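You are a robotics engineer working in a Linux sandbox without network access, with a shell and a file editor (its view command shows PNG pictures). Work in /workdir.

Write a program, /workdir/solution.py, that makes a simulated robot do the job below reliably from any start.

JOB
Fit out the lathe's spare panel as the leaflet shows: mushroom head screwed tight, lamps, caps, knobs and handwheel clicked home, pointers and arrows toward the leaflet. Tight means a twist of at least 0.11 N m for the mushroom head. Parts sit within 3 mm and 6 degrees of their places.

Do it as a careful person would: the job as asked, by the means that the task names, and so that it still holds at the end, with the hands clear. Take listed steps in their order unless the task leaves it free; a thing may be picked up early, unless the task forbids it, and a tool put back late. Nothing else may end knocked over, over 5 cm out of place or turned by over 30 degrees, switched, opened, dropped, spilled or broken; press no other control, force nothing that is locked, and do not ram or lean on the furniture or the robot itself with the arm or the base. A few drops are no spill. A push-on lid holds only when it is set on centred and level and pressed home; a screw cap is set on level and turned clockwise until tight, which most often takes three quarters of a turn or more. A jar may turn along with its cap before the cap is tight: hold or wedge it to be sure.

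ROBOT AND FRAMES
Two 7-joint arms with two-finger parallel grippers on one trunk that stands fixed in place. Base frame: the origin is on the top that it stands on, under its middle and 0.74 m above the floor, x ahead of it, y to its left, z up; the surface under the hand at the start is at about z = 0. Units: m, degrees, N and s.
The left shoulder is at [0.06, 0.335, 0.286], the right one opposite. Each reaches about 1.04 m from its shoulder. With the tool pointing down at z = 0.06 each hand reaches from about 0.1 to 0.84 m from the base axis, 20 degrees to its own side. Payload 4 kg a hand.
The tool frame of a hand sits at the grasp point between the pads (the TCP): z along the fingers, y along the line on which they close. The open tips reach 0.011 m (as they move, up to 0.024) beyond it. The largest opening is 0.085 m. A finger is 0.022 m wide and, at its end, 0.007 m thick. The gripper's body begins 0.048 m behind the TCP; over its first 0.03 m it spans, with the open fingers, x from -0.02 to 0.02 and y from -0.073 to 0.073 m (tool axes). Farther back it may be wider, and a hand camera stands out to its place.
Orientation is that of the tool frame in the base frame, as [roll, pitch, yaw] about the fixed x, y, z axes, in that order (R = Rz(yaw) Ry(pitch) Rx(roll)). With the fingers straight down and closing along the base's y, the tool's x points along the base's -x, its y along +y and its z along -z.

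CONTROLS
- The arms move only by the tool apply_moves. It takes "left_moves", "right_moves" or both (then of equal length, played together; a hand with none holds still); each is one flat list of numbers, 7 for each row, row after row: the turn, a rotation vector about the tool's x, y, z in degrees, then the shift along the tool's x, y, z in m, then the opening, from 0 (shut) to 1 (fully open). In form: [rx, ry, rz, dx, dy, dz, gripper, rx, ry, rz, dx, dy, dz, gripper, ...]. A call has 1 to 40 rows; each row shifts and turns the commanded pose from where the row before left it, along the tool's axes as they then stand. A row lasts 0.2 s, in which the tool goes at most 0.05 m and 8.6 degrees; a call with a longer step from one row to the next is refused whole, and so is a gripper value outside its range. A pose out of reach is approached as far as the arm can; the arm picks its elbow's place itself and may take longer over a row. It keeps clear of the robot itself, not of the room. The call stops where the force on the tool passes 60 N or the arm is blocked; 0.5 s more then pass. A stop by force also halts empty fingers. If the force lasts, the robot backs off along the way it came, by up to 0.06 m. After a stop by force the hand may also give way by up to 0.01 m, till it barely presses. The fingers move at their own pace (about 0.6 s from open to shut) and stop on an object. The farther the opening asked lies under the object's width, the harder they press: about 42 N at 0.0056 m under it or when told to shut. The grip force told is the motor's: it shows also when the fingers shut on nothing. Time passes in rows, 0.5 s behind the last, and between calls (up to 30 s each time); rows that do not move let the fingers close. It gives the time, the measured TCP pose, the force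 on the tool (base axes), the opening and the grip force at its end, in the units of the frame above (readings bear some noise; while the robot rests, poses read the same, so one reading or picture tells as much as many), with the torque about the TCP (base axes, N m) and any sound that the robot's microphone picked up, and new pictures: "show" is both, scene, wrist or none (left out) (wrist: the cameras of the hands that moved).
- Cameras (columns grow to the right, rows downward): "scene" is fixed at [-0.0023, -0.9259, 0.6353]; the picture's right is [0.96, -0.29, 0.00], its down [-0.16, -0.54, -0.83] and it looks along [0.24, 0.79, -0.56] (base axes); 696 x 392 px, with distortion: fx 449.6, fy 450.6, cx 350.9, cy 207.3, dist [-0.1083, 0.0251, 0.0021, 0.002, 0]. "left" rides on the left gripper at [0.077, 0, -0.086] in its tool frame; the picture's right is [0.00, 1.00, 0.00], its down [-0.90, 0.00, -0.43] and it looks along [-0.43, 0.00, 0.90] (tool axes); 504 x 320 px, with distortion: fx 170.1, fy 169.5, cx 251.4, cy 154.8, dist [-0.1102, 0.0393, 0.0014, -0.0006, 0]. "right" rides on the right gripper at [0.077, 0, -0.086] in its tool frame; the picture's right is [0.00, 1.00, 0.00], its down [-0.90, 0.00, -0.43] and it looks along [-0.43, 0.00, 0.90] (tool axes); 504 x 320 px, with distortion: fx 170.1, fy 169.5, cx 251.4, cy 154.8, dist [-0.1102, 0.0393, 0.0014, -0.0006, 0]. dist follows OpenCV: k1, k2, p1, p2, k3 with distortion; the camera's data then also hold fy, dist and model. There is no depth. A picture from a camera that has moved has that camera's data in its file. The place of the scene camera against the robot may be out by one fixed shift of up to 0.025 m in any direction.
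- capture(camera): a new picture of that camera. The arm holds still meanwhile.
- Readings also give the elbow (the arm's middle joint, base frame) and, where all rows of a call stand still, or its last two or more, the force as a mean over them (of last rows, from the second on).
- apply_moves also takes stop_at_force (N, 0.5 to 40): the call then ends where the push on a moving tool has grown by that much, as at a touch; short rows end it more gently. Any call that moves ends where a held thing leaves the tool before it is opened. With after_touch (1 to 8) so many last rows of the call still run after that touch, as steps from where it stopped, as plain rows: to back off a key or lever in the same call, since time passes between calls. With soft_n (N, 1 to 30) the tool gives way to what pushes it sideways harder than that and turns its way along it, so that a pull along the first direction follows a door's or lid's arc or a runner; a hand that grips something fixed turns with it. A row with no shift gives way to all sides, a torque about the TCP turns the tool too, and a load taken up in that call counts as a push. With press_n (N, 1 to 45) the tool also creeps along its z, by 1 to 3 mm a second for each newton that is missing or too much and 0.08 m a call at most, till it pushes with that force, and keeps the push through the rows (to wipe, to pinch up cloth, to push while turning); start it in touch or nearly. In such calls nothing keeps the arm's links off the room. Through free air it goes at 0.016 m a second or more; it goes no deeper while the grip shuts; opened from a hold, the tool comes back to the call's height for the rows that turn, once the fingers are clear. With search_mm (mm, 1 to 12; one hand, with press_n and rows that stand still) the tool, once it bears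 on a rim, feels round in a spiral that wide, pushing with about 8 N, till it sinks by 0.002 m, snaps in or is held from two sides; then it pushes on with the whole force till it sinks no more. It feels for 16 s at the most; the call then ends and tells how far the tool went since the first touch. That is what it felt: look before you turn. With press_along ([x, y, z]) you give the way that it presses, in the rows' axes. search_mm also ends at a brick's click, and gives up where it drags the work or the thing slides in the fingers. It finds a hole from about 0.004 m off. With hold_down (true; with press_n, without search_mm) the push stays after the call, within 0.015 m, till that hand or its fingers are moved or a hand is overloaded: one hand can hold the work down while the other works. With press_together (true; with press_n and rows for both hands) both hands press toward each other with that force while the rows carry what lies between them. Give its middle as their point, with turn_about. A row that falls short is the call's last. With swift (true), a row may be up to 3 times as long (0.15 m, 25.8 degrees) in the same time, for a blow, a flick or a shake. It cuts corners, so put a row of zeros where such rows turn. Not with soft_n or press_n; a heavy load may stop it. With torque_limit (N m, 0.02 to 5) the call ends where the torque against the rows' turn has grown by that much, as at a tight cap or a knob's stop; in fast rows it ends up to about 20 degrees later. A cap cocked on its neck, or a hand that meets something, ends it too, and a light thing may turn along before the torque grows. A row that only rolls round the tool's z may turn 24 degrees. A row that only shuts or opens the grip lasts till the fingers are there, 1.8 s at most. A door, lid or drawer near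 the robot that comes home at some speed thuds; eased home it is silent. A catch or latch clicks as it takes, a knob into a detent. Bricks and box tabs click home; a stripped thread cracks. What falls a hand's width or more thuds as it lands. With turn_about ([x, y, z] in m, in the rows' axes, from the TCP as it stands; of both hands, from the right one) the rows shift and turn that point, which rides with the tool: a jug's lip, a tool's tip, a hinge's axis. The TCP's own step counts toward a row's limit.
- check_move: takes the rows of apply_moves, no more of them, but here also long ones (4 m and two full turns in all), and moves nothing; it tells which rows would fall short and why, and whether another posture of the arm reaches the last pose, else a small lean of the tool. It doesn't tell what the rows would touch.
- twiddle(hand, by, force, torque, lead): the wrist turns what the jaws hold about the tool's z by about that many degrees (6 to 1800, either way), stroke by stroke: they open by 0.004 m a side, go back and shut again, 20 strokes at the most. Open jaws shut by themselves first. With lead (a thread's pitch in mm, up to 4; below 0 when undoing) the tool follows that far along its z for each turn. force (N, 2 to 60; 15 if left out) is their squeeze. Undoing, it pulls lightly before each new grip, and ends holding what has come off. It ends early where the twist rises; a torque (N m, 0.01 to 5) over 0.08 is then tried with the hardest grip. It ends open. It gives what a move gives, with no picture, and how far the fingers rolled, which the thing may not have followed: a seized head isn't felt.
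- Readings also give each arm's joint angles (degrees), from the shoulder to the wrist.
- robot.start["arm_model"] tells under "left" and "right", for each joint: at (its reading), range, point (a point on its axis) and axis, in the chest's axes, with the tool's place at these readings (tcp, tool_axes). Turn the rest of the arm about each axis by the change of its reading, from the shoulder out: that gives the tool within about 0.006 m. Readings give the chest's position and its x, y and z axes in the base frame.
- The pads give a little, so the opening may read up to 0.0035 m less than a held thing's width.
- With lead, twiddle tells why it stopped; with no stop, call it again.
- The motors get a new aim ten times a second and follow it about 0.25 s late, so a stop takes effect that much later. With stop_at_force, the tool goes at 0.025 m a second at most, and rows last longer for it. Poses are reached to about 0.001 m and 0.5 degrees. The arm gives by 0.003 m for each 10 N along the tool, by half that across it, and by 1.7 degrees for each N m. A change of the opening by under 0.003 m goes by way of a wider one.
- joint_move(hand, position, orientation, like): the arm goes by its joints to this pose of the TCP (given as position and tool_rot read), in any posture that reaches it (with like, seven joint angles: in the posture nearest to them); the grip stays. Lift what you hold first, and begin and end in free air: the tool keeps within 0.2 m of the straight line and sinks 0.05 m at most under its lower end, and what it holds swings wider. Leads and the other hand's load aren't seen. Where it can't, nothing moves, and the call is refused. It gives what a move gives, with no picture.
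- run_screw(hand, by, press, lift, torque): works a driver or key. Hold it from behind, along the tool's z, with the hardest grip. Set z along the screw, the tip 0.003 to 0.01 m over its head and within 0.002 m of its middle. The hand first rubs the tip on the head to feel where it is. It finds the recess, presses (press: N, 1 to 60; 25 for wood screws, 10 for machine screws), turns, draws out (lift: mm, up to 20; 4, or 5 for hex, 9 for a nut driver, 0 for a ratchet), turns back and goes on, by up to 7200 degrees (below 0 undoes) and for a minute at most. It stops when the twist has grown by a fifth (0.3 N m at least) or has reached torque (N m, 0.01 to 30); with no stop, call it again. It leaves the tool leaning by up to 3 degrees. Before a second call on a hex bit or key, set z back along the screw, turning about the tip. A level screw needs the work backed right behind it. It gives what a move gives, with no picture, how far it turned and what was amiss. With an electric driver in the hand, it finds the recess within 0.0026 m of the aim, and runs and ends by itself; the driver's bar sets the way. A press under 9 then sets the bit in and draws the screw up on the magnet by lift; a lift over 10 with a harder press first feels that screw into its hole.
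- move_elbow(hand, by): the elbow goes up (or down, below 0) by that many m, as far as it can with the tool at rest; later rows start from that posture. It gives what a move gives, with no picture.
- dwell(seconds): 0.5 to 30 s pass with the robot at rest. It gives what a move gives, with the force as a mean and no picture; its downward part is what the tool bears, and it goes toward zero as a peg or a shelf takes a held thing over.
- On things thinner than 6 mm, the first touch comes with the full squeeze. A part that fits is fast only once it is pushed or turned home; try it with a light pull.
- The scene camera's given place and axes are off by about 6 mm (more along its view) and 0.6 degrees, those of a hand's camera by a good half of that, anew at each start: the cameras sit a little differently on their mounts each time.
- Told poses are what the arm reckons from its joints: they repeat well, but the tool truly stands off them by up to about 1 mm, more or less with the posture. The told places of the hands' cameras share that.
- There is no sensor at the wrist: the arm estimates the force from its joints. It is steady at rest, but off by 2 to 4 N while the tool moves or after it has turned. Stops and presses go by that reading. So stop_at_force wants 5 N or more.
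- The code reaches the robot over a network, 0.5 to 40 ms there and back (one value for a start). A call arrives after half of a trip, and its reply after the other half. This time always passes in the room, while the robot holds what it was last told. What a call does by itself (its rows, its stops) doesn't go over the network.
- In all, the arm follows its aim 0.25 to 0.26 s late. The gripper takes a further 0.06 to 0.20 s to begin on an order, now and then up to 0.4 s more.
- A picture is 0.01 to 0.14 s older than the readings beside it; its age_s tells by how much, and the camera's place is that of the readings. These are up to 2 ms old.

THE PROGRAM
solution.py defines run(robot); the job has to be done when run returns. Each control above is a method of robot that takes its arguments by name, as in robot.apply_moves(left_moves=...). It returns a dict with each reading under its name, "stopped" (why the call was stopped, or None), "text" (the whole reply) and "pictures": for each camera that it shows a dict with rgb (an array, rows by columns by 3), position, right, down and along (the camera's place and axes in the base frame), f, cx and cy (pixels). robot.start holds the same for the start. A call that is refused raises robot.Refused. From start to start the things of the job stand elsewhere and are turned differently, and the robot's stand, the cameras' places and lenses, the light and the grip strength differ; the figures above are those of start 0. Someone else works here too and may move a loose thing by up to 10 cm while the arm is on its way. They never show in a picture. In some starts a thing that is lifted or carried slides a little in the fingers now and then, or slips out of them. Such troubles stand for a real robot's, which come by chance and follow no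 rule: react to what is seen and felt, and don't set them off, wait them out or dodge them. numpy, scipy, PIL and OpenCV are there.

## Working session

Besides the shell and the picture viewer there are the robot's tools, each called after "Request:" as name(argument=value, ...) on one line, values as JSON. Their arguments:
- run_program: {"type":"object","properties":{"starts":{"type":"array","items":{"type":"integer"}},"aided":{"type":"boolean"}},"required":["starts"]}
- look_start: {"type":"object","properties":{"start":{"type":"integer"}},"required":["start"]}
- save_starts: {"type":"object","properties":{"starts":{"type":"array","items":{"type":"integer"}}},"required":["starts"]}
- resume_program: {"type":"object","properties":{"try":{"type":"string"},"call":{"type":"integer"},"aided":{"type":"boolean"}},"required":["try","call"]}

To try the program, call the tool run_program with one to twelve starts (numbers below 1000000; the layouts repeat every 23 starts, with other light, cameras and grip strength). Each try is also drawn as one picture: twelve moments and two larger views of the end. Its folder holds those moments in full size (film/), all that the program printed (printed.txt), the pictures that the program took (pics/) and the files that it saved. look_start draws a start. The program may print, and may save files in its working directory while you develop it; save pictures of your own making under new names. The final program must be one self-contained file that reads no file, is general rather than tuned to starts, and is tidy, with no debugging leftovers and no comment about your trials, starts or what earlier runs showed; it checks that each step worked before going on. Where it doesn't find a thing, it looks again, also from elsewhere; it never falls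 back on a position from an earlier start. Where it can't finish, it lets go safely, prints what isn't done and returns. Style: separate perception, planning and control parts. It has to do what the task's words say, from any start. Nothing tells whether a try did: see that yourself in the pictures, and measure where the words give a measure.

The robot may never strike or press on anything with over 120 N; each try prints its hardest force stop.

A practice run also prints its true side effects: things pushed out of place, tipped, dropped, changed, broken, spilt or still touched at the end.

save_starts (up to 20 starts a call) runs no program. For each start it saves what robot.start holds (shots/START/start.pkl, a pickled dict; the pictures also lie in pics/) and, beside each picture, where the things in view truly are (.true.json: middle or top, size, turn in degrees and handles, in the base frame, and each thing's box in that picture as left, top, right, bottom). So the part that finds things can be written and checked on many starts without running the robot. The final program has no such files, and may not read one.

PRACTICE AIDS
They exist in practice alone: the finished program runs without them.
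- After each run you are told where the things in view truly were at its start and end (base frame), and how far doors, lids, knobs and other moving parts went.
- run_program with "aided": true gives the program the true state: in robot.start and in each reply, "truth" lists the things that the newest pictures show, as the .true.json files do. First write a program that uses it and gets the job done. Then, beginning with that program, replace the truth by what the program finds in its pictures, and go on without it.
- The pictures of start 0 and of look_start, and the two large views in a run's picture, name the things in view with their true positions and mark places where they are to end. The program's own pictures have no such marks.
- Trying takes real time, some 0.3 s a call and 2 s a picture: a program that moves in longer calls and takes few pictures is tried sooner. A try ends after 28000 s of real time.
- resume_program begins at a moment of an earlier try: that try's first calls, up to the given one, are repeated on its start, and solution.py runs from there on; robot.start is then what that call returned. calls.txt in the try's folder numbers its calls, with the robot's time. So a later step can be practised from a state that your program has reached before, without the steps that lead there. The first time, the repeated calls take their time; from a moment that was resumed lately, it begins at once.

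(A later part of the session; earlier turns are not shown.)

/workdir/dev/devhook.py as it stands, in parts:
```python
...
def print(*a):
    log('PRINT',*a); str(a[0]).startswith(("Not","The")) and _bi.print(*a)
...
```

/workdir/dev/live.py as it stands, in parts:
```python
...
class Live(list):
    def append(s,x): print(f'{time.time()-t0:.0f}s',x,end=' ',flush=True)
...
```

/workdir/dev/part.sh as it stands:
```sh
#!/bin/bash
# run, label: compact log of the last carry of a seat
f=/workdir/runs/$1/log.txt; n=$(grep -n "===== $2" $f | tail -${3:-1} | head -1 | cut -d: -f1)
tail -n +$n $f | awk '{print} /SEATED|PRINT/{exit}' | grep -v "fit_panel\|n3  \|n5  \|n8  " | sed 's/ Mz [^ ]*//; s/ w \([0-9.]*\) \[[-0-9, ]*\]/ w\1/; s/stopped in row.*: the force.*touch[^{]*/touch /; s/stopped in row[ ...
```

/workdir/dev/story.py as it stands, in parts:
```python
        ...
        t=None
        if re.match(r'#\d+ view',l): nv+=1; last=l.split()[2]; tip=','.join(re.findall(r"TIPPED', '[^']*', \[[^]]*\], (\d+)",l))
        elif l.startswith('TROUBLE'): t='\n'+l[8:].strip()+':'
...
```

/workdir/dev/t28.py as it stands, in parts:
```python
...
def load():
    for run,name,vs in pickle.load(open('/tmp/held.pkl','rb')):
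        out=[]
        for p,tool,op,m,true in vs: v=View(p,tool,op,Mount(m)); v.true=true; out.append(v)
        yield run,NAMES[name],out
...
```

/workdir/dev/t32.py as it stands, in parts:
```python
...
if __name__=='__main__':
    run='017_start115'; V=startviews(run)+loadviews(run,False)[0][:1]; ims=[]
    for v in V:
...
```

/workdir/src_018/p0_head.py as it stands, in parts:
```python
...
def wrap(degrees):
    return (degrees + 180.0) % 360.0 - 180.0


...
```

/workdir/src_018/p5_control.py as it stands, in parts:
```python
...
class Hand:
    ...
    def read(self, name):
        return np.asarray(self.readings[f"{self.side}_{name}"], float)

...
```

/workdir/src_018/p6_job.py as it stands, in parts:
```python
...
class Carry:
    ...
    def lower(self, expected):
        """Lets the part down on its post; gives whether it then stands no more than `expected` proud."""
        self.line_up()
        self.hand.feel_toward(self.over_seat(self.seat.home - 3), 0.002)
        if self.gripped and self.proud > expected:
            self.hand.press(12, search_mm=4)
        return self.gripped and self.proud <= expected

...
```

```bash
cd /workdir && cat src/p4b_plan.py
```

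```text
@dataclass(frozen=True, eq=False)
class Grip:
    """A way of holding a part, with the hand leaning about its closing line; lengths are in millimetres."""
    hold: Hold
    tilt: float
    tips: tuple              # the middle of the finger tips
    play: float              # the gap between each open finger and the part
    effort: float
    rest: float = 0.0        # the lean with which a fallen part is set down
    sense: int = 1           # the sense of that lean about the part's y axis
    basis: np.ndarray = field(default_factory=frame)    # the frame on the part in which tilt and tips are given

    @property
    def width(self):
        return self.hold.width * MM

    @property
    def opening(self):
        return self.width + 2 * self.play * MM

    @cached_property
    def bearing_length(self):
        """How much of the part's height the pads bear on."""
        band = np.outer(np.arange(self.hold.bottom + 0.05, self.hold.top, 0.1), UP)
        across, _, ahead = carry(inverse(frame(self.tips) @ DOWN @ turn("y", self.tilt)), band).T
        return 0.1 * np.count_nonzero((np.abs(across) < PAD_HALF_WIDTH) & (ahead < 0))

    @cached_property
    def cost(self):
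        return self.hold.cost + self.effort + (7 - self.play) / 3 + 4 * ramp(self.bearing_length, 5.5, 3)

    def tool(self, direction):
        """The tool's pose in the part's frame."""
        tips = self.basis @ frame(np.multiply(self.tips, MM))
        return turn("z", direction) @ tips @ DOWN @ turn("y", self.tilt) @ shift(z=-tip_reach(self.width))

    def directions(self, part):
        """The turns about a part's axis in which it can be taken, with the closing line level."""
        if not 10 < lean(part.pose) < 170:
            return self.hold.headings
        direction = np.degrees(np.arctan2(part.pose[2, 1], part.pose[2, 0])) + 180 * (self.sense > 0)
        return [direction] if np.abs(wrap(direction - np.array(self.hold.headings))).min() < 8 else []


def upright_grips(hold):
    for tilt, aside, play in itertools.product((0, 10, -10, 20, -20, 30, -30, 42, -42), (0, 4, -4, 7, -7), (7, 3)):
        tips = (aside, 0, hold.bottom + PAD_HALF_WIDTH * abs(np.sin(np.radians(tilt))))
        yield Grip(hold, tilt, tips, play, abs(tilt) / 6 + (aside / 4) ** 2)


def righting_grips(hold, kind, fallen):
    """Grips to stand a part up from a lean of `fallen` degrees, or to turn it as far as its side."""
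    rests = {0: 0.0} | ({90: 6.0} if fallen > 125 else {}) | ({30: 3.0} if kind.squat and fallen > 60 else {})
    for (rest, effort), skew, sense in itertools.product(rests.items(), (0, 8, -8, 16, -16, 30, -30), (1, -1)):
        tilt, steepest = sense * ((fallen + rest) / 2 + skew), (fallen - rest) / 2 + abs(skew)
        across, _, ahead = (DOWN @ turn("y", tilt))[:3, :3].T
        tips = UP * (hold.bottom + hold.top) / 2 + 8 * ahead
        for angle in (fallen, rest) * 4:
            up = turn("y", sense * angle)[2, :3]
            floor = np.min(kind.shape.corners @ up) / MM
            tips += up * max(floor + 2 + PAD_HALF_WIDTH * abs(across @ up) - tips @ up, 0)
        for play in (7, 3) if steepest < 63 else ():
            yield Grip(hold, tilt, tuple(tips), play, effort + abs(skew) / 8, rest, sense)


def shifting_grips(hold, kind, fallen):
    """Grips to move a fallen part as it lies: across its axis or, if it is on its side, by its ends."""
    resting = kind.rested(turn("y", fallen), 0.0)
    for heading_on_bench in range(0, 360, 90 if abs(fallen - 90) < 5 else 180):
        width, level = (kind.height / MM,) * 2 if heading_on_bench % 180 else (hold.width, hold.bottom + hold.top)
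        x, y, z = carry(resting, UP * level / 2 * MM)
        basis = inverse(resting) @ shift(x, y) @ turn("z", heading_on_bench)
        for grip in upright_grips(replace(hold, width=width, bottom=max(2, z / MM - 8), top=z / MM + 2)):
            yield replace(grip, effort=grip.effort + 10 + heading_on_bench % 180 / 20, rest=fallen, basis=basis)


@lru_cache(maxsize=None)
def grips(kind, fallen=0):
    """The usable grips on a part that leans by `fallen` degrees, the best first."""
    if fallen > 10:
        every = [*righting_grips(kind.holds[-1], kind, fallen), *shifting_grips(kind.holds[-1], kind, fallen)]
    else:
        every = [grip for hold in kind.holds for grip in upright_grips(hold)]
    return sorted((grip for grip in every if grip.bearing_length >= 3), key=lambda grip: grip.cost)


@dataclass
class Plan:
    """One carry of a part, to its seat or, with no seat, to a handier spot on the bench."""
    side: str
    part: Part
    grip: Grip
    grasp: np.ndarray        # the tool's pose in the part's frame
    target: np.ndarray
    seat: Seat = None


HOVER = 0.055
HIGH = 0.34


def opposite(side):
    return HANDS[1 - HANDS.index(side)]


class Planner:
    """Chooses grips, viewpoints and ways through the air that keep clear of everything known."""

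    def __init__(self, bench, readings):
        chest = frame(readings["chest position"], np.transpose(readings["chest axes"]))
        self.arms = {side: Arm(readings["arm_model"][side], chest) for side in HANDS}
        self.bench, self.readings = bench, readings

    def joints(self, side):
        return np.radians(self.readings[f"{side}_joint angles"])

    def parking(self, side):
        """Where an idle hand waits: as far out to its own side as the wall allows."""
        arm = self.arms[side]
        poses = [arm.pose(0.42, np.sign(arm.base[1]) * bearing, HIGH, 0) for bearing in (60, 45, 30, 15, 0, -15)]
        return next((pose for pose in poses if hand_room(pose, MAX_OPENING, self.bench.furniture()) > 0.019), poses[-1])

    def surroundings(self, side, other_parked=False):
        """All that an arm must keep clear of, apart from the small things."""
        other = opposite(side)
        joints = self.joints(other)
        if other_parked and distance(self.arms[other].chain(joints)[2], self.parking(other)) > 0.03:
            joints = self.arms[other].upright(self.parking(other))
        return [Bench.TOP] + self.bench.furniture() + self.arms[side].column() + self.arms[other].solids(joints)

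    def screens(self):
        """The fixed things that block a camera's sight."""
        return self.bench.furniture() + self.bench.fixtures() + [solid for arm in self.arms.values() for solid in arm.column()]

    def admits(self, side, tool, solids, opening=MAX_OPENING, margin=0.01):
        arm = self.arms[side]
        if arm.strain(tool) == np.inf or hand_room(tool, opening, solids) < margin:
            return False
        joints = arm.upright(tool)
        return joints is not None and clearance(*arm.links(joints), solids) > 0.01

    def ways(self, side, start, goal):
        """Ways that go up, across and down: straight, round the arm's base, or drawn in toward it."""
        arm = self.arms[side]
        first, last = arm.stance(start), arm.stance(goal)
        wound = arm.sense * np.degrees(self.joints(side)[6])
        first[3] = wound + wrap(first[3] - wound)
        lower, upper = sorted((first[2], last[2]))
        levels = (0.11, 0.135, 0.16, 0.23, HIGH)
        for height in ([upper] + [level for level in levels if level > upper + 0.005]
                       + [level for level in reversed(levels) if lower < level < upper - 0.005]):
            ends = arm.at_level(first, height), arm.at_level(last, height)
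            leave, arrive = (arm.pose(*end) for end in ends)
            for drawn_in in (0.0, None, 0.08, 0.16):
                poses = []
                for share in np.linspace(0, 1, 161):
                    stance = ends[0] + share * (ends[1] - ends[0])
                    stance[0] -= (drawn_in or 0.0) * min(1, 5 * share, 5 - 5 * share)
                    poses.append(arm.pose(*stance))
                    if drawn_in is None:
                        poses[-1][:3, 3] = leave[:3, 3] + share * (arrive[:3, 3] - leave[:3, 3])
                across = [leave]
                for pose, following in zip(poses[1:], poses[2:]):
                    if distance(across[-1], following) > 0.035 or angle_between(across[-1], following) > 8:
                        across.append(pose)
                yield straight(start, leave, 0.03) + across + [arrive] * 2 + straight(arrive, goal, 0.025)

    def way_out(self, side, pose, solids, clear):
        """A clear straight way from a pose to one nearby where the hand has room to turn and rise."""
        def cost(tool):
            centres = carry(tool, np.outer((-0.1, -0.15, -0.2), UP))
            room = clearance(np.vstack([centres, centres + 0.1 * UP]), np.full(6, 0.11), solids)
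            return distance(tool, pose) - 5 * room + self.arms[side].strain(tool) / 50

        options = [shift(*aside, rise) @ pose for far in (0.03, 0.06, 0.1, 0.15) for aside in circle(far, sides=12)
                   for rise in (0, 0.04)]
        _, end = cheapest([pose] + options, cost, lambda tool: 0 if all(map(clear, straight(pose, tool, 0.015))) else np.inf)
        return [pose] + straight(pose, pose if end is None else end, 0.015)

    def routes(self, side, start, goal, opening, load=None):
        """Those ways on which the arm stays within its limits and touches nothing, the roomiest first."""
        arm, large = self.arms[side], self.surroundings(side)
        solids = large + self.bench.things()
        rooms = [(end, hand_room(end, opening, solids, load)) for end in (start, goal)]
        link_room = clearance(*arm.links(self.joints(side)), large) - MM

        def clear(pose):
            needed = min(margin, *(room - MM + 0.1 * max(distance(pose, end) - 0.06, 0) for end, room in rooms))
            return hand_room(pose, opening, solids, load) >= needed

        def passable(way):
            joints = self.joints(side)
            for pose in way:
                joints = arm.solve(pose, joints)
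                if joints is None or not clear(pose) or clearance(*arm.links(joints), large) < min(margin - 0.004, link_room):
                    return False
            return True

        for margin in (0.012, 0.003):
            yield from filter(passable, self.ways(side, start, goal))
            out, back = (self.way_out(side, end, large, clear) for end in (start, goal))
            yield from filter(passable, (out + way + back[::-1] for way in self.ways(side, out[-1], back[-1])))

    def straightening(self, side, tool, opening):
        """Postures that lead clear of everything to the one with the elbow straight up; none if there is no such way."""
        arm, joints = self.arms[side], self.joints(side)
        goal, solids = arm.upright(tool), self.surroundings(side) + self.bench.things()
        if goal is None:
            return []
        for posture in np.linspace(joints, goal, 24):
            if min(hand_room(arm.chain(posture)[2], opening, solids), clearance(*arm.links(posture), solids)) < 0.015:
                return []
        return list(np.linspace(joints, goal, int(np.abs(goal - joints).max() / np.radians(45)) + 2)[1:])

    def tightness(self, side, tool, grip, solids):
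        """A cost for how little room a hand has as it comes down to a pose and works its fingers there."""
        if min(hand_room(tool, opening, solids) for opening in (grip.opening, grip.width)) < 0:
            return np.inf
        room = min(hand_room(raised(tool, lift), grip.opening, solids) for lift in (0.004, 0.015, 0.035))
        if room < 0 or not all(self.admits(side, raised(tool, lift), solids, grip.opening, 0) for lift in (0, HOVER)):
            return np.inf
        return 5 * ramp(room, 0.005, 0) ** 2

    def carry_plan(self, side, part, target, seat, shunned, bound):
        """The cheapest plan for one hand to bring a part to the target, and its cost."""
        arm, large = self.arms[side], self.surroundings(side, other_parked=True)
        here, there = large + self.bench.things(part), large + self.bench.things(part, seat)
        tried = [tool for name, tool in shunned if name == side]
        best = None

        def direction(grip, angles, ends, limit):
            """The best angle for all ends; at each, the tool's pose is a pose, that turn, and another pose."""
            def least(angle):
                tools = [first @ turn("z", angle) @ second for first, second, _ in ends]
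                repeats = sum(distance(tool, old) < 0.015 and angle_between(tool, old) < 35 for tool in tools for old in tried)
                return sum(map(arm.strain, tools)) + 4 * repeats + 0.5 * len(tried)

            def extra(angle):
                return sum(self.tightness(side, first @ turn("z", angle) @ second, grip, solids) for first, second, solids in ends)

            return cheapest(angles, least, extra, limit)

        for grip in itertools.takewhile(lambda grip: grip.cost < bound, grips(part.kind, round(lean(part.pose)))):
            resting = part.kind.rested(turn("y", grip.sense * grip.rest), 0.0)
            sequel = [other for other in grips(part.kind, grip.rest) if grip.rest > 40 and other.sense == grip.sense][:1]
            start = [(part.pose, grip.tool(0), here)]
            finish = [(target, resting @ each.tool(0), there) for each in [grip] + sequel]
            if seat and part.kind.directed:
                cost, taking = direction(grip, grip.directions(part), start + finish, bound - grip.cost)
                leaving = taking
            else:
                cost, taking = direction(grip, grip.directions(part), start, bound - grip.cost)
                more, leaving = direction(grip, range(0, 360, 10), finish, bound - grip.cost - cost)
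                cost += more
            if grip.cost + cost < bound:
                bound = grip.cost + cost
                best = Plan(side, part, grip, grip.tool(taking), target @ turn("z", leaving) @ resting @ turn("z", -taking), seat)
        return bound, best

    def free_spots(self, side, part):
        """Three poses on open bench, well apart, within easy reach of this arm and, where possible, of the other."""
        points = self.bench.spots()
        x, y, z = carry(inverse(self.bench.panel), points).T
        points = points[(np.abs(x) < 0.42) & (np.abs(y) < 0.2) & (z < 0)]
        score = (6 * ramp(gaps(points, self.screens() + self.bench.things(part)) - part.kind.radius, 0, 0.08)
                 + 3 * ramp(gaps(points + 0.1 * UP, self.screens()), 0.08, 0.2) - np.linalg.norm(points - part.centre, axis=1))
        for name, arm in self.arms.items():
            score += (8 if name == side else 1) * ramp(np.abs(np.linalg.norm(points - arm.base, axis=1) - 0.48), 0.26, 0.14)
        for _ in range(3):
            best = points[np.argmax(score)]
            score -= 20 * (np.linalg.norm(points - best, axis=1) < 0.1)
            yield frame(best * [1, 1, 0])

    def plan(self, part, seat, busy_side, shunned):
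        """The best plan to seat a part, else one to set it down where it is easier to take, else None."""
        sides = sorted(HANDS, key=lambda side: side != busy_side)
        options = [(side, seat.pose(self.bench.panel), seat, 0) for side in sides if lean(part.pose) < 10]
        options += [(side, spot, None, 8 + 2 * rank) for side in sides for rank, spot in enumerate(self.free_spots(side, part))]
        best, bound = None, 45.0
        for side, target, goal_seat, surcharge in options:
            surcharge += side != busy_side
            cost, plan = self.carry_plan(side, part, target, goal_seat, shunned, bound - surcharge)
            if plan:
                best, bound = plan, cost + surcharge
        return best

    def lookout(self, part, view, busy_side, grasp, eyes):
        """A hand and a pose for a clear, close look at a part: near to the grasp, but from another side than the eyes."""
        screens = self.screens() + [other.solid for other in self.bench.loose if not other.clashes(part)]
        solids = {side: self.surroundings(side, other_parked=True) + self.bench.things() for side in HANDS}
        floor, top = part.level, 2 * part.centre[2] - part.level
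        ring = at_height(circle(part.kind.radius + 0.006, *part.centre[:2], sides=8), floor + 2 * MM)

        def least(option):
            side, tool = option
            eye = carry(tool, CAMERA_IN_TOOL[:3, 3])
            likeness = sum(ramp(unit((eye - part.centre)[:2]) @ unit((other - part.centre)[:2]), 0, 1) for other in eyes)
            return (self.arms[side].strain(tool) + 3 * (side != busy_side) + 30 * np.linalg.norm(eye - part.centre)
                    + (180 - lean(tool)) / 10
                    + angle_between(tool, grasp) / 90 + 6 * likeness - 12 * abs(part.pose[:2, 2] @ unit(eye - part.centre)[:2]))

        def extra(option):
            side, tool = option
            moved = view.moved(tool)
            backdrop = ring + (ring - moved.eye) * [1, 1, 0] * (top - floor) / (moved.eye[2] - top)
            hidden = 1 - moved.covers(np.vstack([ring, backdrop]), screens).mean()
            return 12 * hidden if hidden < 0.7 and self.admits(side, tool, solids[side], margin=0.014) else np.inf

        poses = [frame(part.centre * [1, 1, 0]) @ turn("z", bearing) @ shift(away, 0, floor + height) @ turn("z", swing)
                 @ shift(-CAMERA_IN_TOOL[0, 3]) @ DOWN
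                 for bearing in range(0, 360, 20) for swing in (0, 70, -70, 130, -130)
                 for away, height in ((0.07, 0.075), (0.085, 0.11), (0.125, 0.075), (0.15, 0.11), (0.16, 0.16))]
        options = [(side, tool) for side, arm in self.arms.items() for pose in poses
                   for tool in (pose, arm.leaning_out(pose, CAMERA_IN_TOOL[:3, 3], 28))]
        return cheapest(options, least, extra)[1]

    def turning_plan(self, part, seat, busy_side):
        """An upright, centred grip on a seated part, with room to turn the hand either way; else None."""
        grip = grips(part.kind)[0]
        for side in sorted(HANDS, key=lambda side: side != busy_side):
            arm, solids = self.arms[side], self.surroundings(side, other_parked=True) + self.bench.things(part, seat)
            outward = arm.stance(part.pose @ DOWN)[3]
            for angle in np.array([50, 20, 80, -10]) - outward:
                tool = part.pose @ grip.tool(angle)
                room = min(hand_room(tool @ turn("z", roll), grip.width + 0.02, solids) for roll in range(-150, 151, 30))
                if arm.strain(tool) < 2.5 and room > MM and self.admits(side, tool, solids, grip.opening, MM):
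                    return Plan(side, part, grip, grip.tool(angle), part.pose, seat)
        return None

    def calibration_poses(self, side):
        """Poses over the panel that differ widely in the turn of the hand."""
        arm, solids = self.arms[side], self.surroundings(side, other_parked=True) + self.bench.things()
        spots = carry(self.bench.panel, grid(np.arange(-0.2, 0.21, 0.02), np.arange(-0.1, 0.05, 0.02))).reshape(-1, 3)
        costs = (np.linalg.norm(spots - carry(self.bench.panel, (-0.02, -0.02, 0)), axis=1)
                 + ramp(np.abs(np.linalg.norm(spots - arm.base, axis=1) - 0.48), 0.17, 0.5))
        radius, bearing = arm.stance(frame(spots[np.argmin(costs)]) @ DOWN)[:2]
        sense = np.sign(arm.sense * self.joints(side)[6]) or 1
        poses = [arm.pose(radius, bearing, 0.135, sense * twist) for twist in (110, 40, -40, -110)]
        return [pose for pose in poses if self.admits(side, pose, solids)]

    def viewpoints(self):
        """Poses of either hand from which to look over the bench."""
        chosen = []
        for side, arm in self.arms.items():
            solids = self.surroundings(side, other_parked=True)
            for radius, bearing, twist in itertools.product((0.29, 0.42, 0.55, 0.66), range(-100, 101, 20), (-90, 0, 90)):
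                pose = arm.pose(radius, bearing, 0.15, twist)
                x, y, _ = carry(inverse(self.bench.panel), pose[:3, 3])
                if abs(x) < 0.55 and -0.3 < y < 0.25 and self.admits(side, pose, solids, margin=0.015):
                    chosen.append((side, pose))
        return chosen
```

```bash
cd /workdir && cat src/p5_control.py; W=200 dev/part.sh 017_start116 handwheel
```

```text
# ======================================================================================
# Control
# ======================================================================================

class Setback(Exception):
    """A step did not work out; the job looks again and has another go."""


@contextmanager
def reported():
    """Tells of a setback and goes on."""
    try:
        yield
    except Setback as setback:
        print("Setback:", setback)


class Hand:
    """One arm of the robot: its readings, its camera and its basic moves."""

    def __init__(self, robot, side, readings):
        self.robot, self.side, self.readings = robot, side, readings
        self.mount = Mount()
        self.aim = self.tool       # the commanded pose, on which the rows build
        self.fingers = self.opening
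        self.heard = ""

    def read(self, name):
        return np.asarray(self.readings[f"{self.side}_{name}"], float)

    @property
    def tool(self):
        return frame(self.read("position"), Rotation.from_euler("xyz", self.read("tool_rot"), degrees=True).as_matrix())

    @property
    def opening(self):
        return float(np.clip(self.read("opening"), 0.0, MAX_OPENING))

    @property
    def holding(self):
        return self.fingers == 0 and self.opening > 3 * MM

    def call(self, control, **arguments):
        try:
            reply = getattr(self.robot, control)(**arguments)
        except self.robot.Refused as refusal:
            raise Setback(f"{control} was refused: {refusal}") from refusal
        self.readings.update(reply)
        self.heard += str(reply.get("heard") or "")
        return reply

    def rows(self, poses):
        """The rows that lead from the commanded pose through the poses."""
        numbers = []
        for before, after in zip([self.aim] + poses, poses):
            step = inverse(before) @ after
            numbers += [*np.degrees(rotation_vector(step[:3, :3])), *step[:3, 3], self.fingers / MAX_OPENING]
        return {f"{self.side}_moves": [float(number) for number in numbers]}

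    def reaches(self, poses):
        thinned = poses[::-(len(poses) // 40 + 1)][::-1]
        return "fall short" not in self.call("check_move", **self.rows(thinned))["text"]

    def play(self, poses, **options):
        """Goes through the poses, a row for each; gives the reason if it was stopped."""
        for first in range(0, len(poses), 40):
            stretch = poses[first:first + 40]
            stopped = self.call("apply_moves", **self.rows(stretch), **options)["stopped"]
            self.aim = self.tool if stopped or "press_n" in options else stretch[-1]
            if stopped:
                return stopped
        return None

    def glide(self, poses):
        """Goes through free air and comes to rest, where the measured pose shows the commanded one."""
        stopped = self.play(poses + poses[-1:] * 3)
        if stopped:
            raise Setback(stopped)
        error = inverse(self.aim) @ self.tool
        share = 1.0 if distance(self.aim, self.tool) > MM or angle_between(self.aim, self.tool) > 0.5 else 0.3
        self.aim = self.aim @ nudge(share * np.r_[error[:3, 3], rotation_vector(error[:3, :3])])

    def move(self, goal):
        self.glide(straight(self.aim, goal, 0.012))

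    def lift(self, height):
        self.move(raised(self.aim, height))

    def feel_toward(self, goal, step, slack=np.inf):
        """Goes slowly toward the goal till a touch; gives whether it came within `slack`.

        The force reading can deceive, so a touch farther off is tried a second time.
        """
        for _ in range(2):
            self.play(straight(self.aim, goal, step) + [goal] * 2, stop_at_force=7)
            if distance(self.tool, goal) < slack:
                return True
        return False

    def press(self, force, **options):
        downward = [float(-number) for number in self.aim[2, :3]]
        self.play([self.aim] * 8, press_n=force, press_along=downward, **options)

    def set_fingers(self, opening):
        self.fingers = float(np.clip(opening, 0.0, MAX_OPENING))
        self.play([self.aim] * 3)

    def take_posture(self, joints, tool):
        angles = Rotation.from_matrix(tool[:3, :3]).as_euler("xyz", degrees=True)
        self.call("joint_move", hand=self.side, position=tool[:3, 3].tolist(), orientation=angles.tolist(),
                  like=np.degrees(joints).tolist())
        self.aim = self.tool

    def screw(self, degrees, torque):
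        """Turns what is between the jaws clockwise; gives how far, and whether the torque was reached."""
        reply = self.call("twiddle", hand=self.side, by=degrees, force=20, torque=torque, lead=THREAD_PITCH)
        self.aim, self.fingers = self.tool, self.opening
        return float(reply.get("fingers rolled", 0.0)), "torque asked for" in (reply["stopped"] or "")

    def look(self):
        picture = self.call("capture", camera=self.side)["pictures"][self.side]
        return View(picture, self.tool, self.opening, self.mount)


class Rig:
    """Both hands, led along the planner's routes; one works while the other waits aside."""

    def __init__(self, robot, readings, planner):
        self.hands = {side: Hand(robot, side, readings) for side in HANDS}
        self.planner = planner
        self.busy = None

    def go(self, hand, goal, load=None):
        if distance(hand.aim, goal) < 0.3 * MM and angle_between(hand.aim, goal) < 0.3:
            return
        routes = self.planner.routes(hand.side, hand.aim, goal, max(hand.opening, hand.fingers), load)
        route = next(filter(hand.reaches, itertools.islice(routes, 6)), None)
        if route is None:
            raise Setback(f"no clear way for the {hand.side} hand")
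        hand.glide(route)
        if distance(hand.tool, goal) > 0.01 or angle_between(hand.tool, goal) > 4:
            raise Setback(f"the {hand.side} hand fell short")

    def straighten(self, hand, tolerated=45.0):
        """Brings the elbow back up if it has wandered to one side."""
        arm = self.planner.arms[hand.side]
        if abs(hand.read("joint angles")[2]) <= tolerated:
            return
        radius, bearing, height, twist = arm.stance(hand.aim)[:4]
        for level in (max(height, 0.2), HIGH + 0.05):
            goal = arm.pose(np.clip(radius, 0.3, 0.55), bearing, level, np.clip(twist, -130, 130))
            with suppress(Setback):
                if level > hand.aim[2, 3] + 0.005:
                    self.go(hand, raised(hand.aim, level - hand.aim[2, 3]))
                postures = self.planner.straightening(hand.side, goal, hand.opening)
                for joints in postures:
                    hand.take_posture(joints, arm.chain(joints)[2])
                if postures:
                    return

    def reach(self, hand, goal):
        """Brings an empty hand to a pose, by way of a fresh posture if need be."""
        self.straighten(hand)
        try:
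            self.go(hand, goal)
        except Setback:
            self.straighten(hand, tolerated=-1)
            self.go(hand, goal)

    def park(self, hand):
        goal = self.planner.parking(hand.side)
        if distance(hand.aim, goal) > 0.02 or angle_between(hand.aim, goal) > 10:
            self.reach(hand, goal)
            self.straighten(hand, tolerated=15)

    def use(self, side):
        """Gives one hand the bench to itself."""
        hand, other = self.hands[side], self.hands[opposite(side)]
        try:
            self.park(other)
        except Setback:
            self.park(hand)
            self.park(other)
        self.busy = side
        return hand
 plan  ===== handwheel [ 214. -427. 0. 0. 0. -23.] ('left', 48, 20, 0, 7, 0.0, 'seat')
#376 878.7 apply l n16 [ 213.8 -419.6 83.4] [179.8, -19.9, -93.6] F [-0.29, 1.84, 0.12] w62.6 
#378 882.9 apply l n11 {'stop_at_force': 7} [ 214.1 -420.1 27.1] [179.8, -19.9, -93.6] F [-0.35, 0.38, -0.49] w62.6 
#380 view 65 left [('handwheel', ([ 2.82, 1.69, 13.59]), -21.0, 0)] 
 fit_held  handwheel d [-0.81 0.19 -0. ] [0. 0. 3.91] 0.55
#383 890.8 apply l n18 [ 280.9 -103.1 140.1] [-179.6, -20.2, -163.9] F [-0.14, 0.99, -0.03] w47.6 
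#384 892.7 apply l n7 [ 282. -103.2 102. ] [-179.9, -19.8, -163.8] F [-0.33, 0.52, 0.57] w47.6 
#385 view 66 left [('handwheel', ([ 2.73, 0.25, 13.74]), -91.0, 0)] 
 fit_held  handwheel d [ 0.49 -0.1 -0.78] [ 0.06 0.02 -0.9 ] 0.47
#386 894.1 apply l n4 [ 282.4 -103.3 97.4] [-179.6, -20.2, -163.4] F [-0.23, 0.6, 0.37] w47.3 
#387 896.6 apply l n11 {'stop_at_force': 7} [ 281.9 -102.6 83.5] [-179.7, -20.3, -163.4] F [1.0, 0.1, -2.7] w47.3 STOP the force on the tool changed by as much as was asked{'heard': 'snap'}
#388 898.7 apply l n8 {'press_n': 14} [ 281.9 -102.6 83.5] [-179.6, -20.3, -163.5] F [-0.24, 4.96, 12.92] w47.3 
#391 view 67 left 
 SEATED handwheel 0.63 247
```

```bash
cd /workdir && cat dev/lib.py | head -60; grep -n "^#38[6-9]\|^#39[0-3]" runs/017_start116/log.txt | cut -c1-330
```

```text
import glob,pickle,time,sys,os
for _f in sorted(glob.glob('/workdir/src/p*.py')): exec(compile(open(_f).read(),_f,'exec'))
np.set_printoptions(precision=2,suppress=True,linewidth=170)
def oldviews(run,mounts):
    out=[]
    for l in pickle.load(open(f'/workdir/runs/{run}/log.pkl','rb')):
        h=l['hand']; r=l['read']
        v=View(l['pic'],frame(r[h+'_position'],Rotation.from_euler('xyz',r[h+'_tool_rot'],degrees=True).as_matrix()),r[h+'_opening'],mounts[h]); v.tag=l['tag']; v.hand=h; out.append(v)
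    return out
def crop(v,shape,pose,n=220,pad=1.25,hidden=None,draw=True,gamma=.65):
    uv=v.project(carry(pose,np.vstack([shape.corners,shape.points]))); c=(uv.min(0)+uv.max(0))/2; half=max((uv.max(0)-uv.min(0)).max()/2*pad,12); k=n/2/half
    g=(np.arange(n)-n/2+.5)/k; im=sample(v.rgb,np.stack(np.meshgrid(g+c[0],g+c[1]),-1),cv2.INTER_CUBIC)
    im=np.ascontiguousarray((255*(im.clip(0,255)/255)**gamma).astype(np.uint8)[...,::-1])
    if draw:
        for p in (Edges(v,shape,pose,hidden).pixels-c)*k+n/2-.5:
            x,y=np.round(p).astype(int)
            if 0<=x<n-1 and 0<=y<n-1: im[y,x:x+2]=(255,0,255)
    return im
def sheet(ims,cols,name='v/a.png'):
    ims=list(ims); ims+=[np.zeros_like(ims[0])]*(-len(ims)%cols)
    cv2.imwrite('/workdir/'+name,np.vstack([np.hstack(ims[i:i+cols]) for i in range(0,len(ims),cols)]))
def show(T): return np.r_[T[:3,3]*1e3,np.degrees(rotation_vector(T[:3,:3]))]
def loadviews(run,own=True):
    run=(glob.glob(f'/workdir/runs/{run}')+glob.glob(f'/workdir/runs/{run}*'))[0]
    out=[]; f=open(run+'/views.pkl','rb'); M={h:Mount() for h in HANDS}
    while True:
        try: d=pickle.load(f)
        except Exception: break
        v=View(d['pic'],d['tool'],d['opening'],M[d['side']]); v.side=d['side']; v.truth=d['truth']; v.call=d['call']; v.index=len(out); out.append(v)
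        if own: M[d['side']].pose=d['mount']
    return out,M
NAMES={k.name:k for k in KINDS}
def loadrun(run):
    V,M=loadviews(run); path=(glob.glob(f'/workdir/runs/{run}')+glob.glob(f'/workdir/runs/{run}*'))[0]
    e=pickle.load(open(path+'/end.pkl','rb')); b=Bench(); b.panel=e['panel']; b.leaflet=e['leaflet']
    for s,(m,p) in e['mounts'].items(): M[s].pose=m; M[s].panel=p
    return [v for v in V if v.mount.panel is not None],b,Planner(b,e['start'])
def trueparts(v,top=.04):
    out=[]
    for t in v.truth or []:
        c=np.array(t['centre']); kind=NAMES.get(t['name'])
        if t['name']=='button cap':
            rgb=sample(v.rgb,v.project(c[None]+[0,0,.01]))[0]; kind=GREEN_CAP if rgb[1]>rgb[0] else RED_CAP
        if kind is None or t['foot_top_z'][0]>.001: continue
        p=Part(kind,frame((c[0],c[1],0))@turn('z',t['yaw']*kind.directed)); p.t=t; out.append(p)
    return out
444:#386 894.1 apply l n4  [ 282.4 -103.3   97.4] [-179.6, -20.2, -163.4] F [-0.23, 0.6, 0.37] Mz 0.11 w 47.3 [18, 61, -65, 88, 37, 63, 78]  
445:#387 896.6 apply l n11 {'stop_at_force': 7} [ 281.9 -102.6   83.5] [-179.7, -20.3, -163.4] F [1.0, 0.1, -2.7] Mz 0.01 w 47.3 [19, 62, -64, 89, 38, 61, 78] STOP stopped in row 10 (left hand): the force on the tool changed by as much as was asked; the commanded pose now lies on the row's line, as far along as the tool got {'he
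446:#388 898.7 apply l n8 {'press_n': 14, 'press_along': [-0.347, 0.005, 0.938]} [ 281.9 -102.6   83.5] [-179.6, -20.3, -163.5] F [-0.24, 4.96, 12.92] Mz 0.03 w 47.3 [18, 62, -64, 89, 38, 61, 78]  
447:#389 900.6 apply l n3  [ 281.9 -102.6   83.5] [-179.6, -20.2, -163.4] F [0.34, 0.98, -0.3] Mz 0.04 w 61.9 [19, 62, -64, 89, 38, 61, 78]  
448:#390 902.7 apply l n8  [ 281.7 -103.   131.4] [-179.6, -20.3, -163.4] F [0.27, 1.02, -0.27] Mz -0.01 w 61.9 [18, 58, -67, 87, 34, 66, 79]  
449:#391 view 67 left  
452:#393 905.7 apply l n10  [ 282.1 -103.1  200.3] [-179.6, -20.3, -163.4] F [0.78, 0.81, -0.14] Mz -0.03 w 61.9 [17, 53, -70, 82, 30, 74, 80]  
```

```bash
cd /workdir && cat > dev/t34.py <<'E'
from dev.lib import *
import glob,os,re,sys
# for every directed carry: true yaw in the last held view, hand turn after it, and true yaw after release
rows=[]
for p in sorted(glob.glob('/workdir/runs/01[2-79]_*')+glob.glob('/workdir/runs/02*')):
    run=os.path.basename(p)
    if run=='017_start115' or not os.path.exists(p+'/views.pkl'): continue
    f=open(p+'/views.pkl','rb'); V=[]
    while True:
        try: d=pickle.load(f); d.pop('pic'); V.append(d)
        except Exception: break
    L=open(p+'/log.txt').read().split('\n')
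    for n,l in enumerate(L):
        if 'SEATED' in l and any(w in l for w in('handwheel','knob','key')):
            name=' '.join(l.split()[1:-2]).lower()
            i=[int(x.split()[2]) for x in L[:n] if re.match(r'#\d+ view',x)][-1]
            plan=[x for x in L[:n] if '=====' in x][-1]
            y=lambda v:next((t['yaw'] for t in v['truth'] or [] if t['name']==name),np.nan)
            ref=180 if abs(wrap(y(V[i])-180))<30 else -90
            rows.append((name,run,wrap(y(V[i-1])-ref),wrap(y(V[i])-ref),wrap(y(V[-1])-ref),plan[plan.index("('"):]))
for name in ('handwheel','knob','key'):
    R=[r for r in rows if name in r[0]]; a=np.array([r[2:5] for r in R],float)
    print(name,len(R),np.nanmean(a,0),np.nanstd(a,0))
    for r in R:
        if abs(r[3])>=2 or abs(r[4])>=2: print('  ',*r)
E
python3 -m dev.t34
```

```text
handwheel 23 [0.   0.04 0.04] [0.66 1.2  1.2 ]
   handwheel 016_start106 2.0 2.0 2.0 ('right', 48, -42, -4, 7, 0.0, 'seat')
   handwheel 017_start116 -1.0 4.0 4.0 ('left', 48, 20, 0, 7, 0.0, 'seat')
   handwheel 017_start117 -2.0 -3.0 -3.0 ('right', 48, -30, 0, 7, 0.0, 'seat')
knob 46 [0.33 0.24 0.24] [0.91 0.81 0.81]
   mode knob 016_start100 3.0 2.0 2.0 ('left', 34, -10, 0, 7, 0.0, 'seat')
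   mode knob 017_start120 3.0 4.0 4.0 ('left', 34, -10, 0, 7, 0.0, 'seat')
   feed knob 017_start122 4.0 3.0 3.0 ('right', 34, -20, 0, 7, 0.0, 'seat')
key 46 [0.17 0.13 0.13] [0.43 0.45 0.45]
```

```bash
cd /workdir && for r in runs/01[2-7]_*; do n=$(basename $r); [ $n = 017_start115 ] && continue; [ -f $r/log.txt ] || continue; grep "=====.*knob.*, 34, .*seat" $r/log.txt | sed 's/.*===== //' | awk '{print $1}' | uniq | while read k; do echo "== $n $k"; W=150 dev/part.sh $n "$k knob" | grep "=====\|view.*knob\|fit_held" ; done; done | cut -c1-130
```

```text
== 012_start10 MODE
 plan  ===== MODE knob [ 78. -246. 0. -0. -0. -95.] ('left', 34, -20, 0, 7, 'seat')
== 012_start2 FEED
 plan  ===== FEED knob [ 19. -251. 0. 0. 0. 30.] ('left', 34, -20, 0, 7, 'seat')
== 012_start4 FEED
 plan  ===== FEED knob [ 111. -403. 0. -0. -0. -164.] ('right', 34, -42, -4, 7, 'seat')
#300 view 59 right [('feed knob', ([ 1.58, 0.08, 17.5 ]), -164.0, 0)] 
 fit_held  feed knob d [-0.29 0.42 -0.06] [ 0.35 0.33 -5.51] 0.7
#305 view 60 right [('feed knob', ([ 1.05, 0.05, 17.72]), -85.0, 1)] 
 fit_held  feed knob d [-0.05 -0.09 -0.03] [ 0.08 0.09 -0.51] 0.72
== 012_start7 FEED
 plan  ===== FEED knob [ 164. -543. 0. 0. 0. 25.] ('right', 34, -20, 0, 7, 'seat')
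#309 view 66 right [('feed knob', ([-4.34, -0.77, 18.2 ]), 25.0, 0)] 
 fit_held  feed knob d [-0.23 1.36 0.15] [ 0.12 -0.21 0.27] 0.66
#314 view 67 right [('feed knob', ([-3.92, 0.81, 17.76]), -89.0, 1)] 
 fit_held  feed knob d [-0.1 -0.18 0.08] [ 0.1 -0.18 1.31] 0.55
 plan  ===== handwheel [ 82. -553. -0. 0. 0. 6.] ('right', 48, -30, 0, 7, 'seat')
 fit_held  handwheel d [0.64 1.31 0.04] [-0.25 1.48 0.15] 0.67
 fit_held  handwheel d [-0.01 0.03 0.03] [ 0.05 -0.25 -1.62] 0.52
 fit_held  handwheel d [ 0.01 -0.01 0.01] [ 0.02 -0.11 -0.04] 0.51
== 013_start28 MODE
 plan  ===== MODE knob [ 181. -343. 0. -0. 0. 51.] ('left', 34, -10, 0, 7, 'seat')
#318 view 61 left [('mode knob', ([-0.89, -0.14, 15.69]), 48.0, 0)] 
 fit_held  mode knob d [-0.28 -0.06 0. ] [0. 0. 1.15] 0.74
#323 view 62 left [('mode knob', ([-0.86, -0.11, 15.67]), -92.0, 0)] 
 fit_held  mode knob d [-0. -0.16 0.08] [-0.02 -0.05 0.64] 0.71
 plan  ===== FEED knob [ 128. -165. 0. -0. -0. 39.] ('left', 12, 0, 0, 7, 'seat')
#340 view 65 left [('feed knob', ([-0.81, -0.04, 25.9 ]), 38.0, 1)] 
 fit_held  feed knob d [-0.24 0.06 -0. ] [ 0. 0. -0.] 0.58
#345 view 66 left [('feed knob', ([-0.25, -0.55, 25.6 ]), -91.0, 1)] 
 fit_held  feed knob d [-0.05 0.02 -0.25] [-0.04 -0. -0. ] 0.59
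 plan  ===== handwheel [ 291. -288. 0. 0. -0. 45.] ('left', 48, 0, 0, 7, 'seat')
 fit_held  handwheel d [ 0.05 -0. 0. ] [-0. -0. -3.96] 0.58
 fit_held  handwheel d [-0.18 -0.06 0.23] [-0.9 -0.18 4.76] 0.64
 fit_held  handwheel d [-0.19 0. 0.43] [-0.2 -0.03 0.38] 0.65
== 013_start31 MODE
 plan  ===== MODE knob [ 156. -277. 0. 0. 0. 180.] ('left', 34, -10, 0, 7, 'seat')
#305 view 59 left [('mode knob', ([-0.45, 0.2 , 15.02]), -177.0, 0)] 
 fit_held  mode knob d [ 0.05 -0. 0. ] [-0. -0. -0.6] 0.69
#310 view 60 left [('mode knob', ([-0.8 , 0.19, 15.19]), -88.0, 0)] 
 fit_held  mode knob d [-0.13 -0.09 0.09] [-0.06 -0.16 -0.12] 0.66
 plan  ===== FEED knob [ 287. -324. 0. 0. 0. -35.] ('left', 12, 0, 0, 7, 'seat')
#328 view 63 left [('feed knob', ([ 0.83, 0.19, 25.6 ]), -38.0, 0)] 
 fit_held  feed knob d [ 0.25 0.01 -0. ] [-0. 0. 0.] 0.6
#333 view 64 left [('feed knob', ([ 0.94, -0.43, 25.59]), -90.0, 1)] 
 fit_held  feed knob d [ 0.01 -0.03 -0.75] [-0.05 0. 0. ] 0.56
 plan  ===== handwheel [ 373. -419. 0. -0. -0. 172.] ('right', 48, 0, 0, 7, 'seat')
 fit_held  handwheel d [ 0.42 -0.06 0. ] [0. 0. 2.07] 0.54
 fit_held  handwheel d [-0.43 0.03 0.63] [0.18 0.2 0.75] 0.55
== 013_start37 FEED
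 plan  ===== FEED knob [ 104. -474. 0. 0. 0. -94.] ('right', 34, -30, -4, 7, 'seat')
#363 view 68 right [('feed knob', ([ 1.37, 0.01, 15.97]), -94.0, 0)] 
 fit_held  feed knob d [ 0.04 0.1 -0. ] [-0. 0. 1.08] 0.64
#368 view 69 right [('feed knob', ([ 1.34, 0.18, 16.33]), -90.0, 0)] 
 fit_held  feed knob d [ 0.12 -0.01 0.04] [-0.04 0.05 0.33] 0.69
 plan  ===== handwheel [ 24. -425. 0. 0. -0. -26.] ('right', 48, -42, 0, 7, 'seat')
== 016_start100 MODE
 plan  ===== MODE knob [ 156. -278. 0. -0. -0. -177.] ('left', 34, -10, 0, 7, 0.0, 'seat')
#406 view 82 left [('mode knob', ([-1.1 , -0.18, 15.13]), -177.0, 0)] 
 fit_held  mode knob d [-0.44 -0. 0. ] [-0. -0. -2.63] 0.68
#411 view 83 left [('mode knob', ([-1.58, 1.3 , 14.62]), -87.0, 0)] 
 fit_held  mode knob d [-0.18 -0. 0.18] [-0.12 -0.24 0.73] 0.66
== 016_start102 MODE
 plan  ===== MODE knob [ 77. -246. 0. -0. -0. -96.] ('left', 34, -20, 0, 7, 0.0, 'seat')
#324 view 60 left [('mode knob', ([-1.07, -0.05, 17.1 ]), -95.0, 0)] 
 fit_held  mode knob d [-0.26 0.19 0. ] [ 0. 0. -0.86] 0.76
#329 view 61 left [('mode knob', ([-0.87, -0.25, 16.8 ]), -88.0, 0)] 
 fit_held  mode knob d [-0.03 -0.04 -0.09] [0.01 0.01 0.24] 0.73
== 016_start105 FEED
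 plan  ===== FEED knob [ 141. -368. 0. 0. 0. 153.] ('left', 34, -20, 0, 7, 0.0, 'seat')
#379 view 67 left [('feed knob', ([-3.25, -0.16, 17.33]), 154.0, 0)] 
 fit_held  feed knob d [-0.25 0.12 -0. ] [ 0. -0. 0.59] 0.59
#385 view 68 left [('feed knob', ([-1.82, -0.47, 17.24]), -90.0, 0)] 
 fit_held  feed knob d [0.02 0.04 0.05] [ 0.1 -0.09 -0.35] 0.63
#387 view 69 left [('feed knob', ([-1.27, -0.77, 16.82]), -90.0, 0)] 
 fit_held  feed knob d [ 0.01 -0.03 0.03] [ 0.05 -0.04 -0.19] 0.63
== 017_start117 FEED
 plan  ===== FEED knob [ 20. -251. 0. 0. 0. 31.] ('left', 34, -20, 4, 7, 0.0, 'seat')
#352 view 61 left [('feed knob', ([-4.84, -0.19, 18.11]), 29.0, 0)] 
 fit_held  feed knob d [-0.51 0.11 -0. ] [ 0. -0. -2.06] 0.53
#358 view 62 left [('feed knob', ([-4.77, 0.23, 17.83]), -89.0, 1)] 
 fit_held  feed knob d [0.05 0.02 0.16] [-0.06 0.01 0.94] 0.67
== 017_start119 FEED
 plan  ===== FEED knob [ 111. -404. 0. -0. -0. -165.] ('right', 34, -42, -4, 7, 0.0, 'seat')
#365 view 61 right [('feed knob', ([ 0.98, -0.14, 17.93]), -164.0, 0)] 
 fit_held  feed knob d [-0.17 -0.15 0. ] [0. 0. 1.28] 0.69
#370 view 62 right [('feed knob', ([ 0.56, -0.33, 17.93]), -90.0, 0)] 
 fit_held  feed knob d [-0.04 0.04 0.06] [-0.24 -0.19 0.03] 0.7
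== 017_start120 MODE
 plan  ===== MODE knob [ 180. -343. 0. 0. 0. 48.] ('left', 34, -10, 0, 7, 0.0, 'seat')
#332 view 60 left [('mode knob', ([-0.58, 0.28, 14.83]), 48.0, 0)] 
 fit_held  mode knob d [ 0.34 -0.07 0. ] [0. 0. 0.72] 0.67
#337 view 61 left [('mode knob', ([-3.62, 0.44, 17.1 ]), -88.0, 5)] 
 fit_held  mode knob d [-0.43 0.03 -0.91] [ 0.02 0.06 -1.8 ] 0.61
#339 view 62 left [('mode knob', ([-3.64, -0.46, 16.84]), -87.0, 5)] 
 fit_held  mode knob d [-0.06 0.02 0.11] [-0.02 -0.05 -0.2 ] 0.61
== 017_start122 FEED
 plan  ===== FEED knob [ 164. -544. 0. 0. 0. 24.] ('right', 34, -20, 0, 7, 0.0, 'seat')
#362 view 62 right [('feed knob', ([-3.05, 0.1 , 16.13]), 25.0, 0)] 
 fit_held  feed knob d [0.05 0.01 0. ] [ 0. -0. -2.56] 0.56
#367 view 63 right [('feed knob', ([-2.19, -0.3 , 16.21]), -86.0, 0)] 
 fit_held  feed knob d [-0. -0.17 0.05] [-0.04 0.06 0.83] 0.53
```

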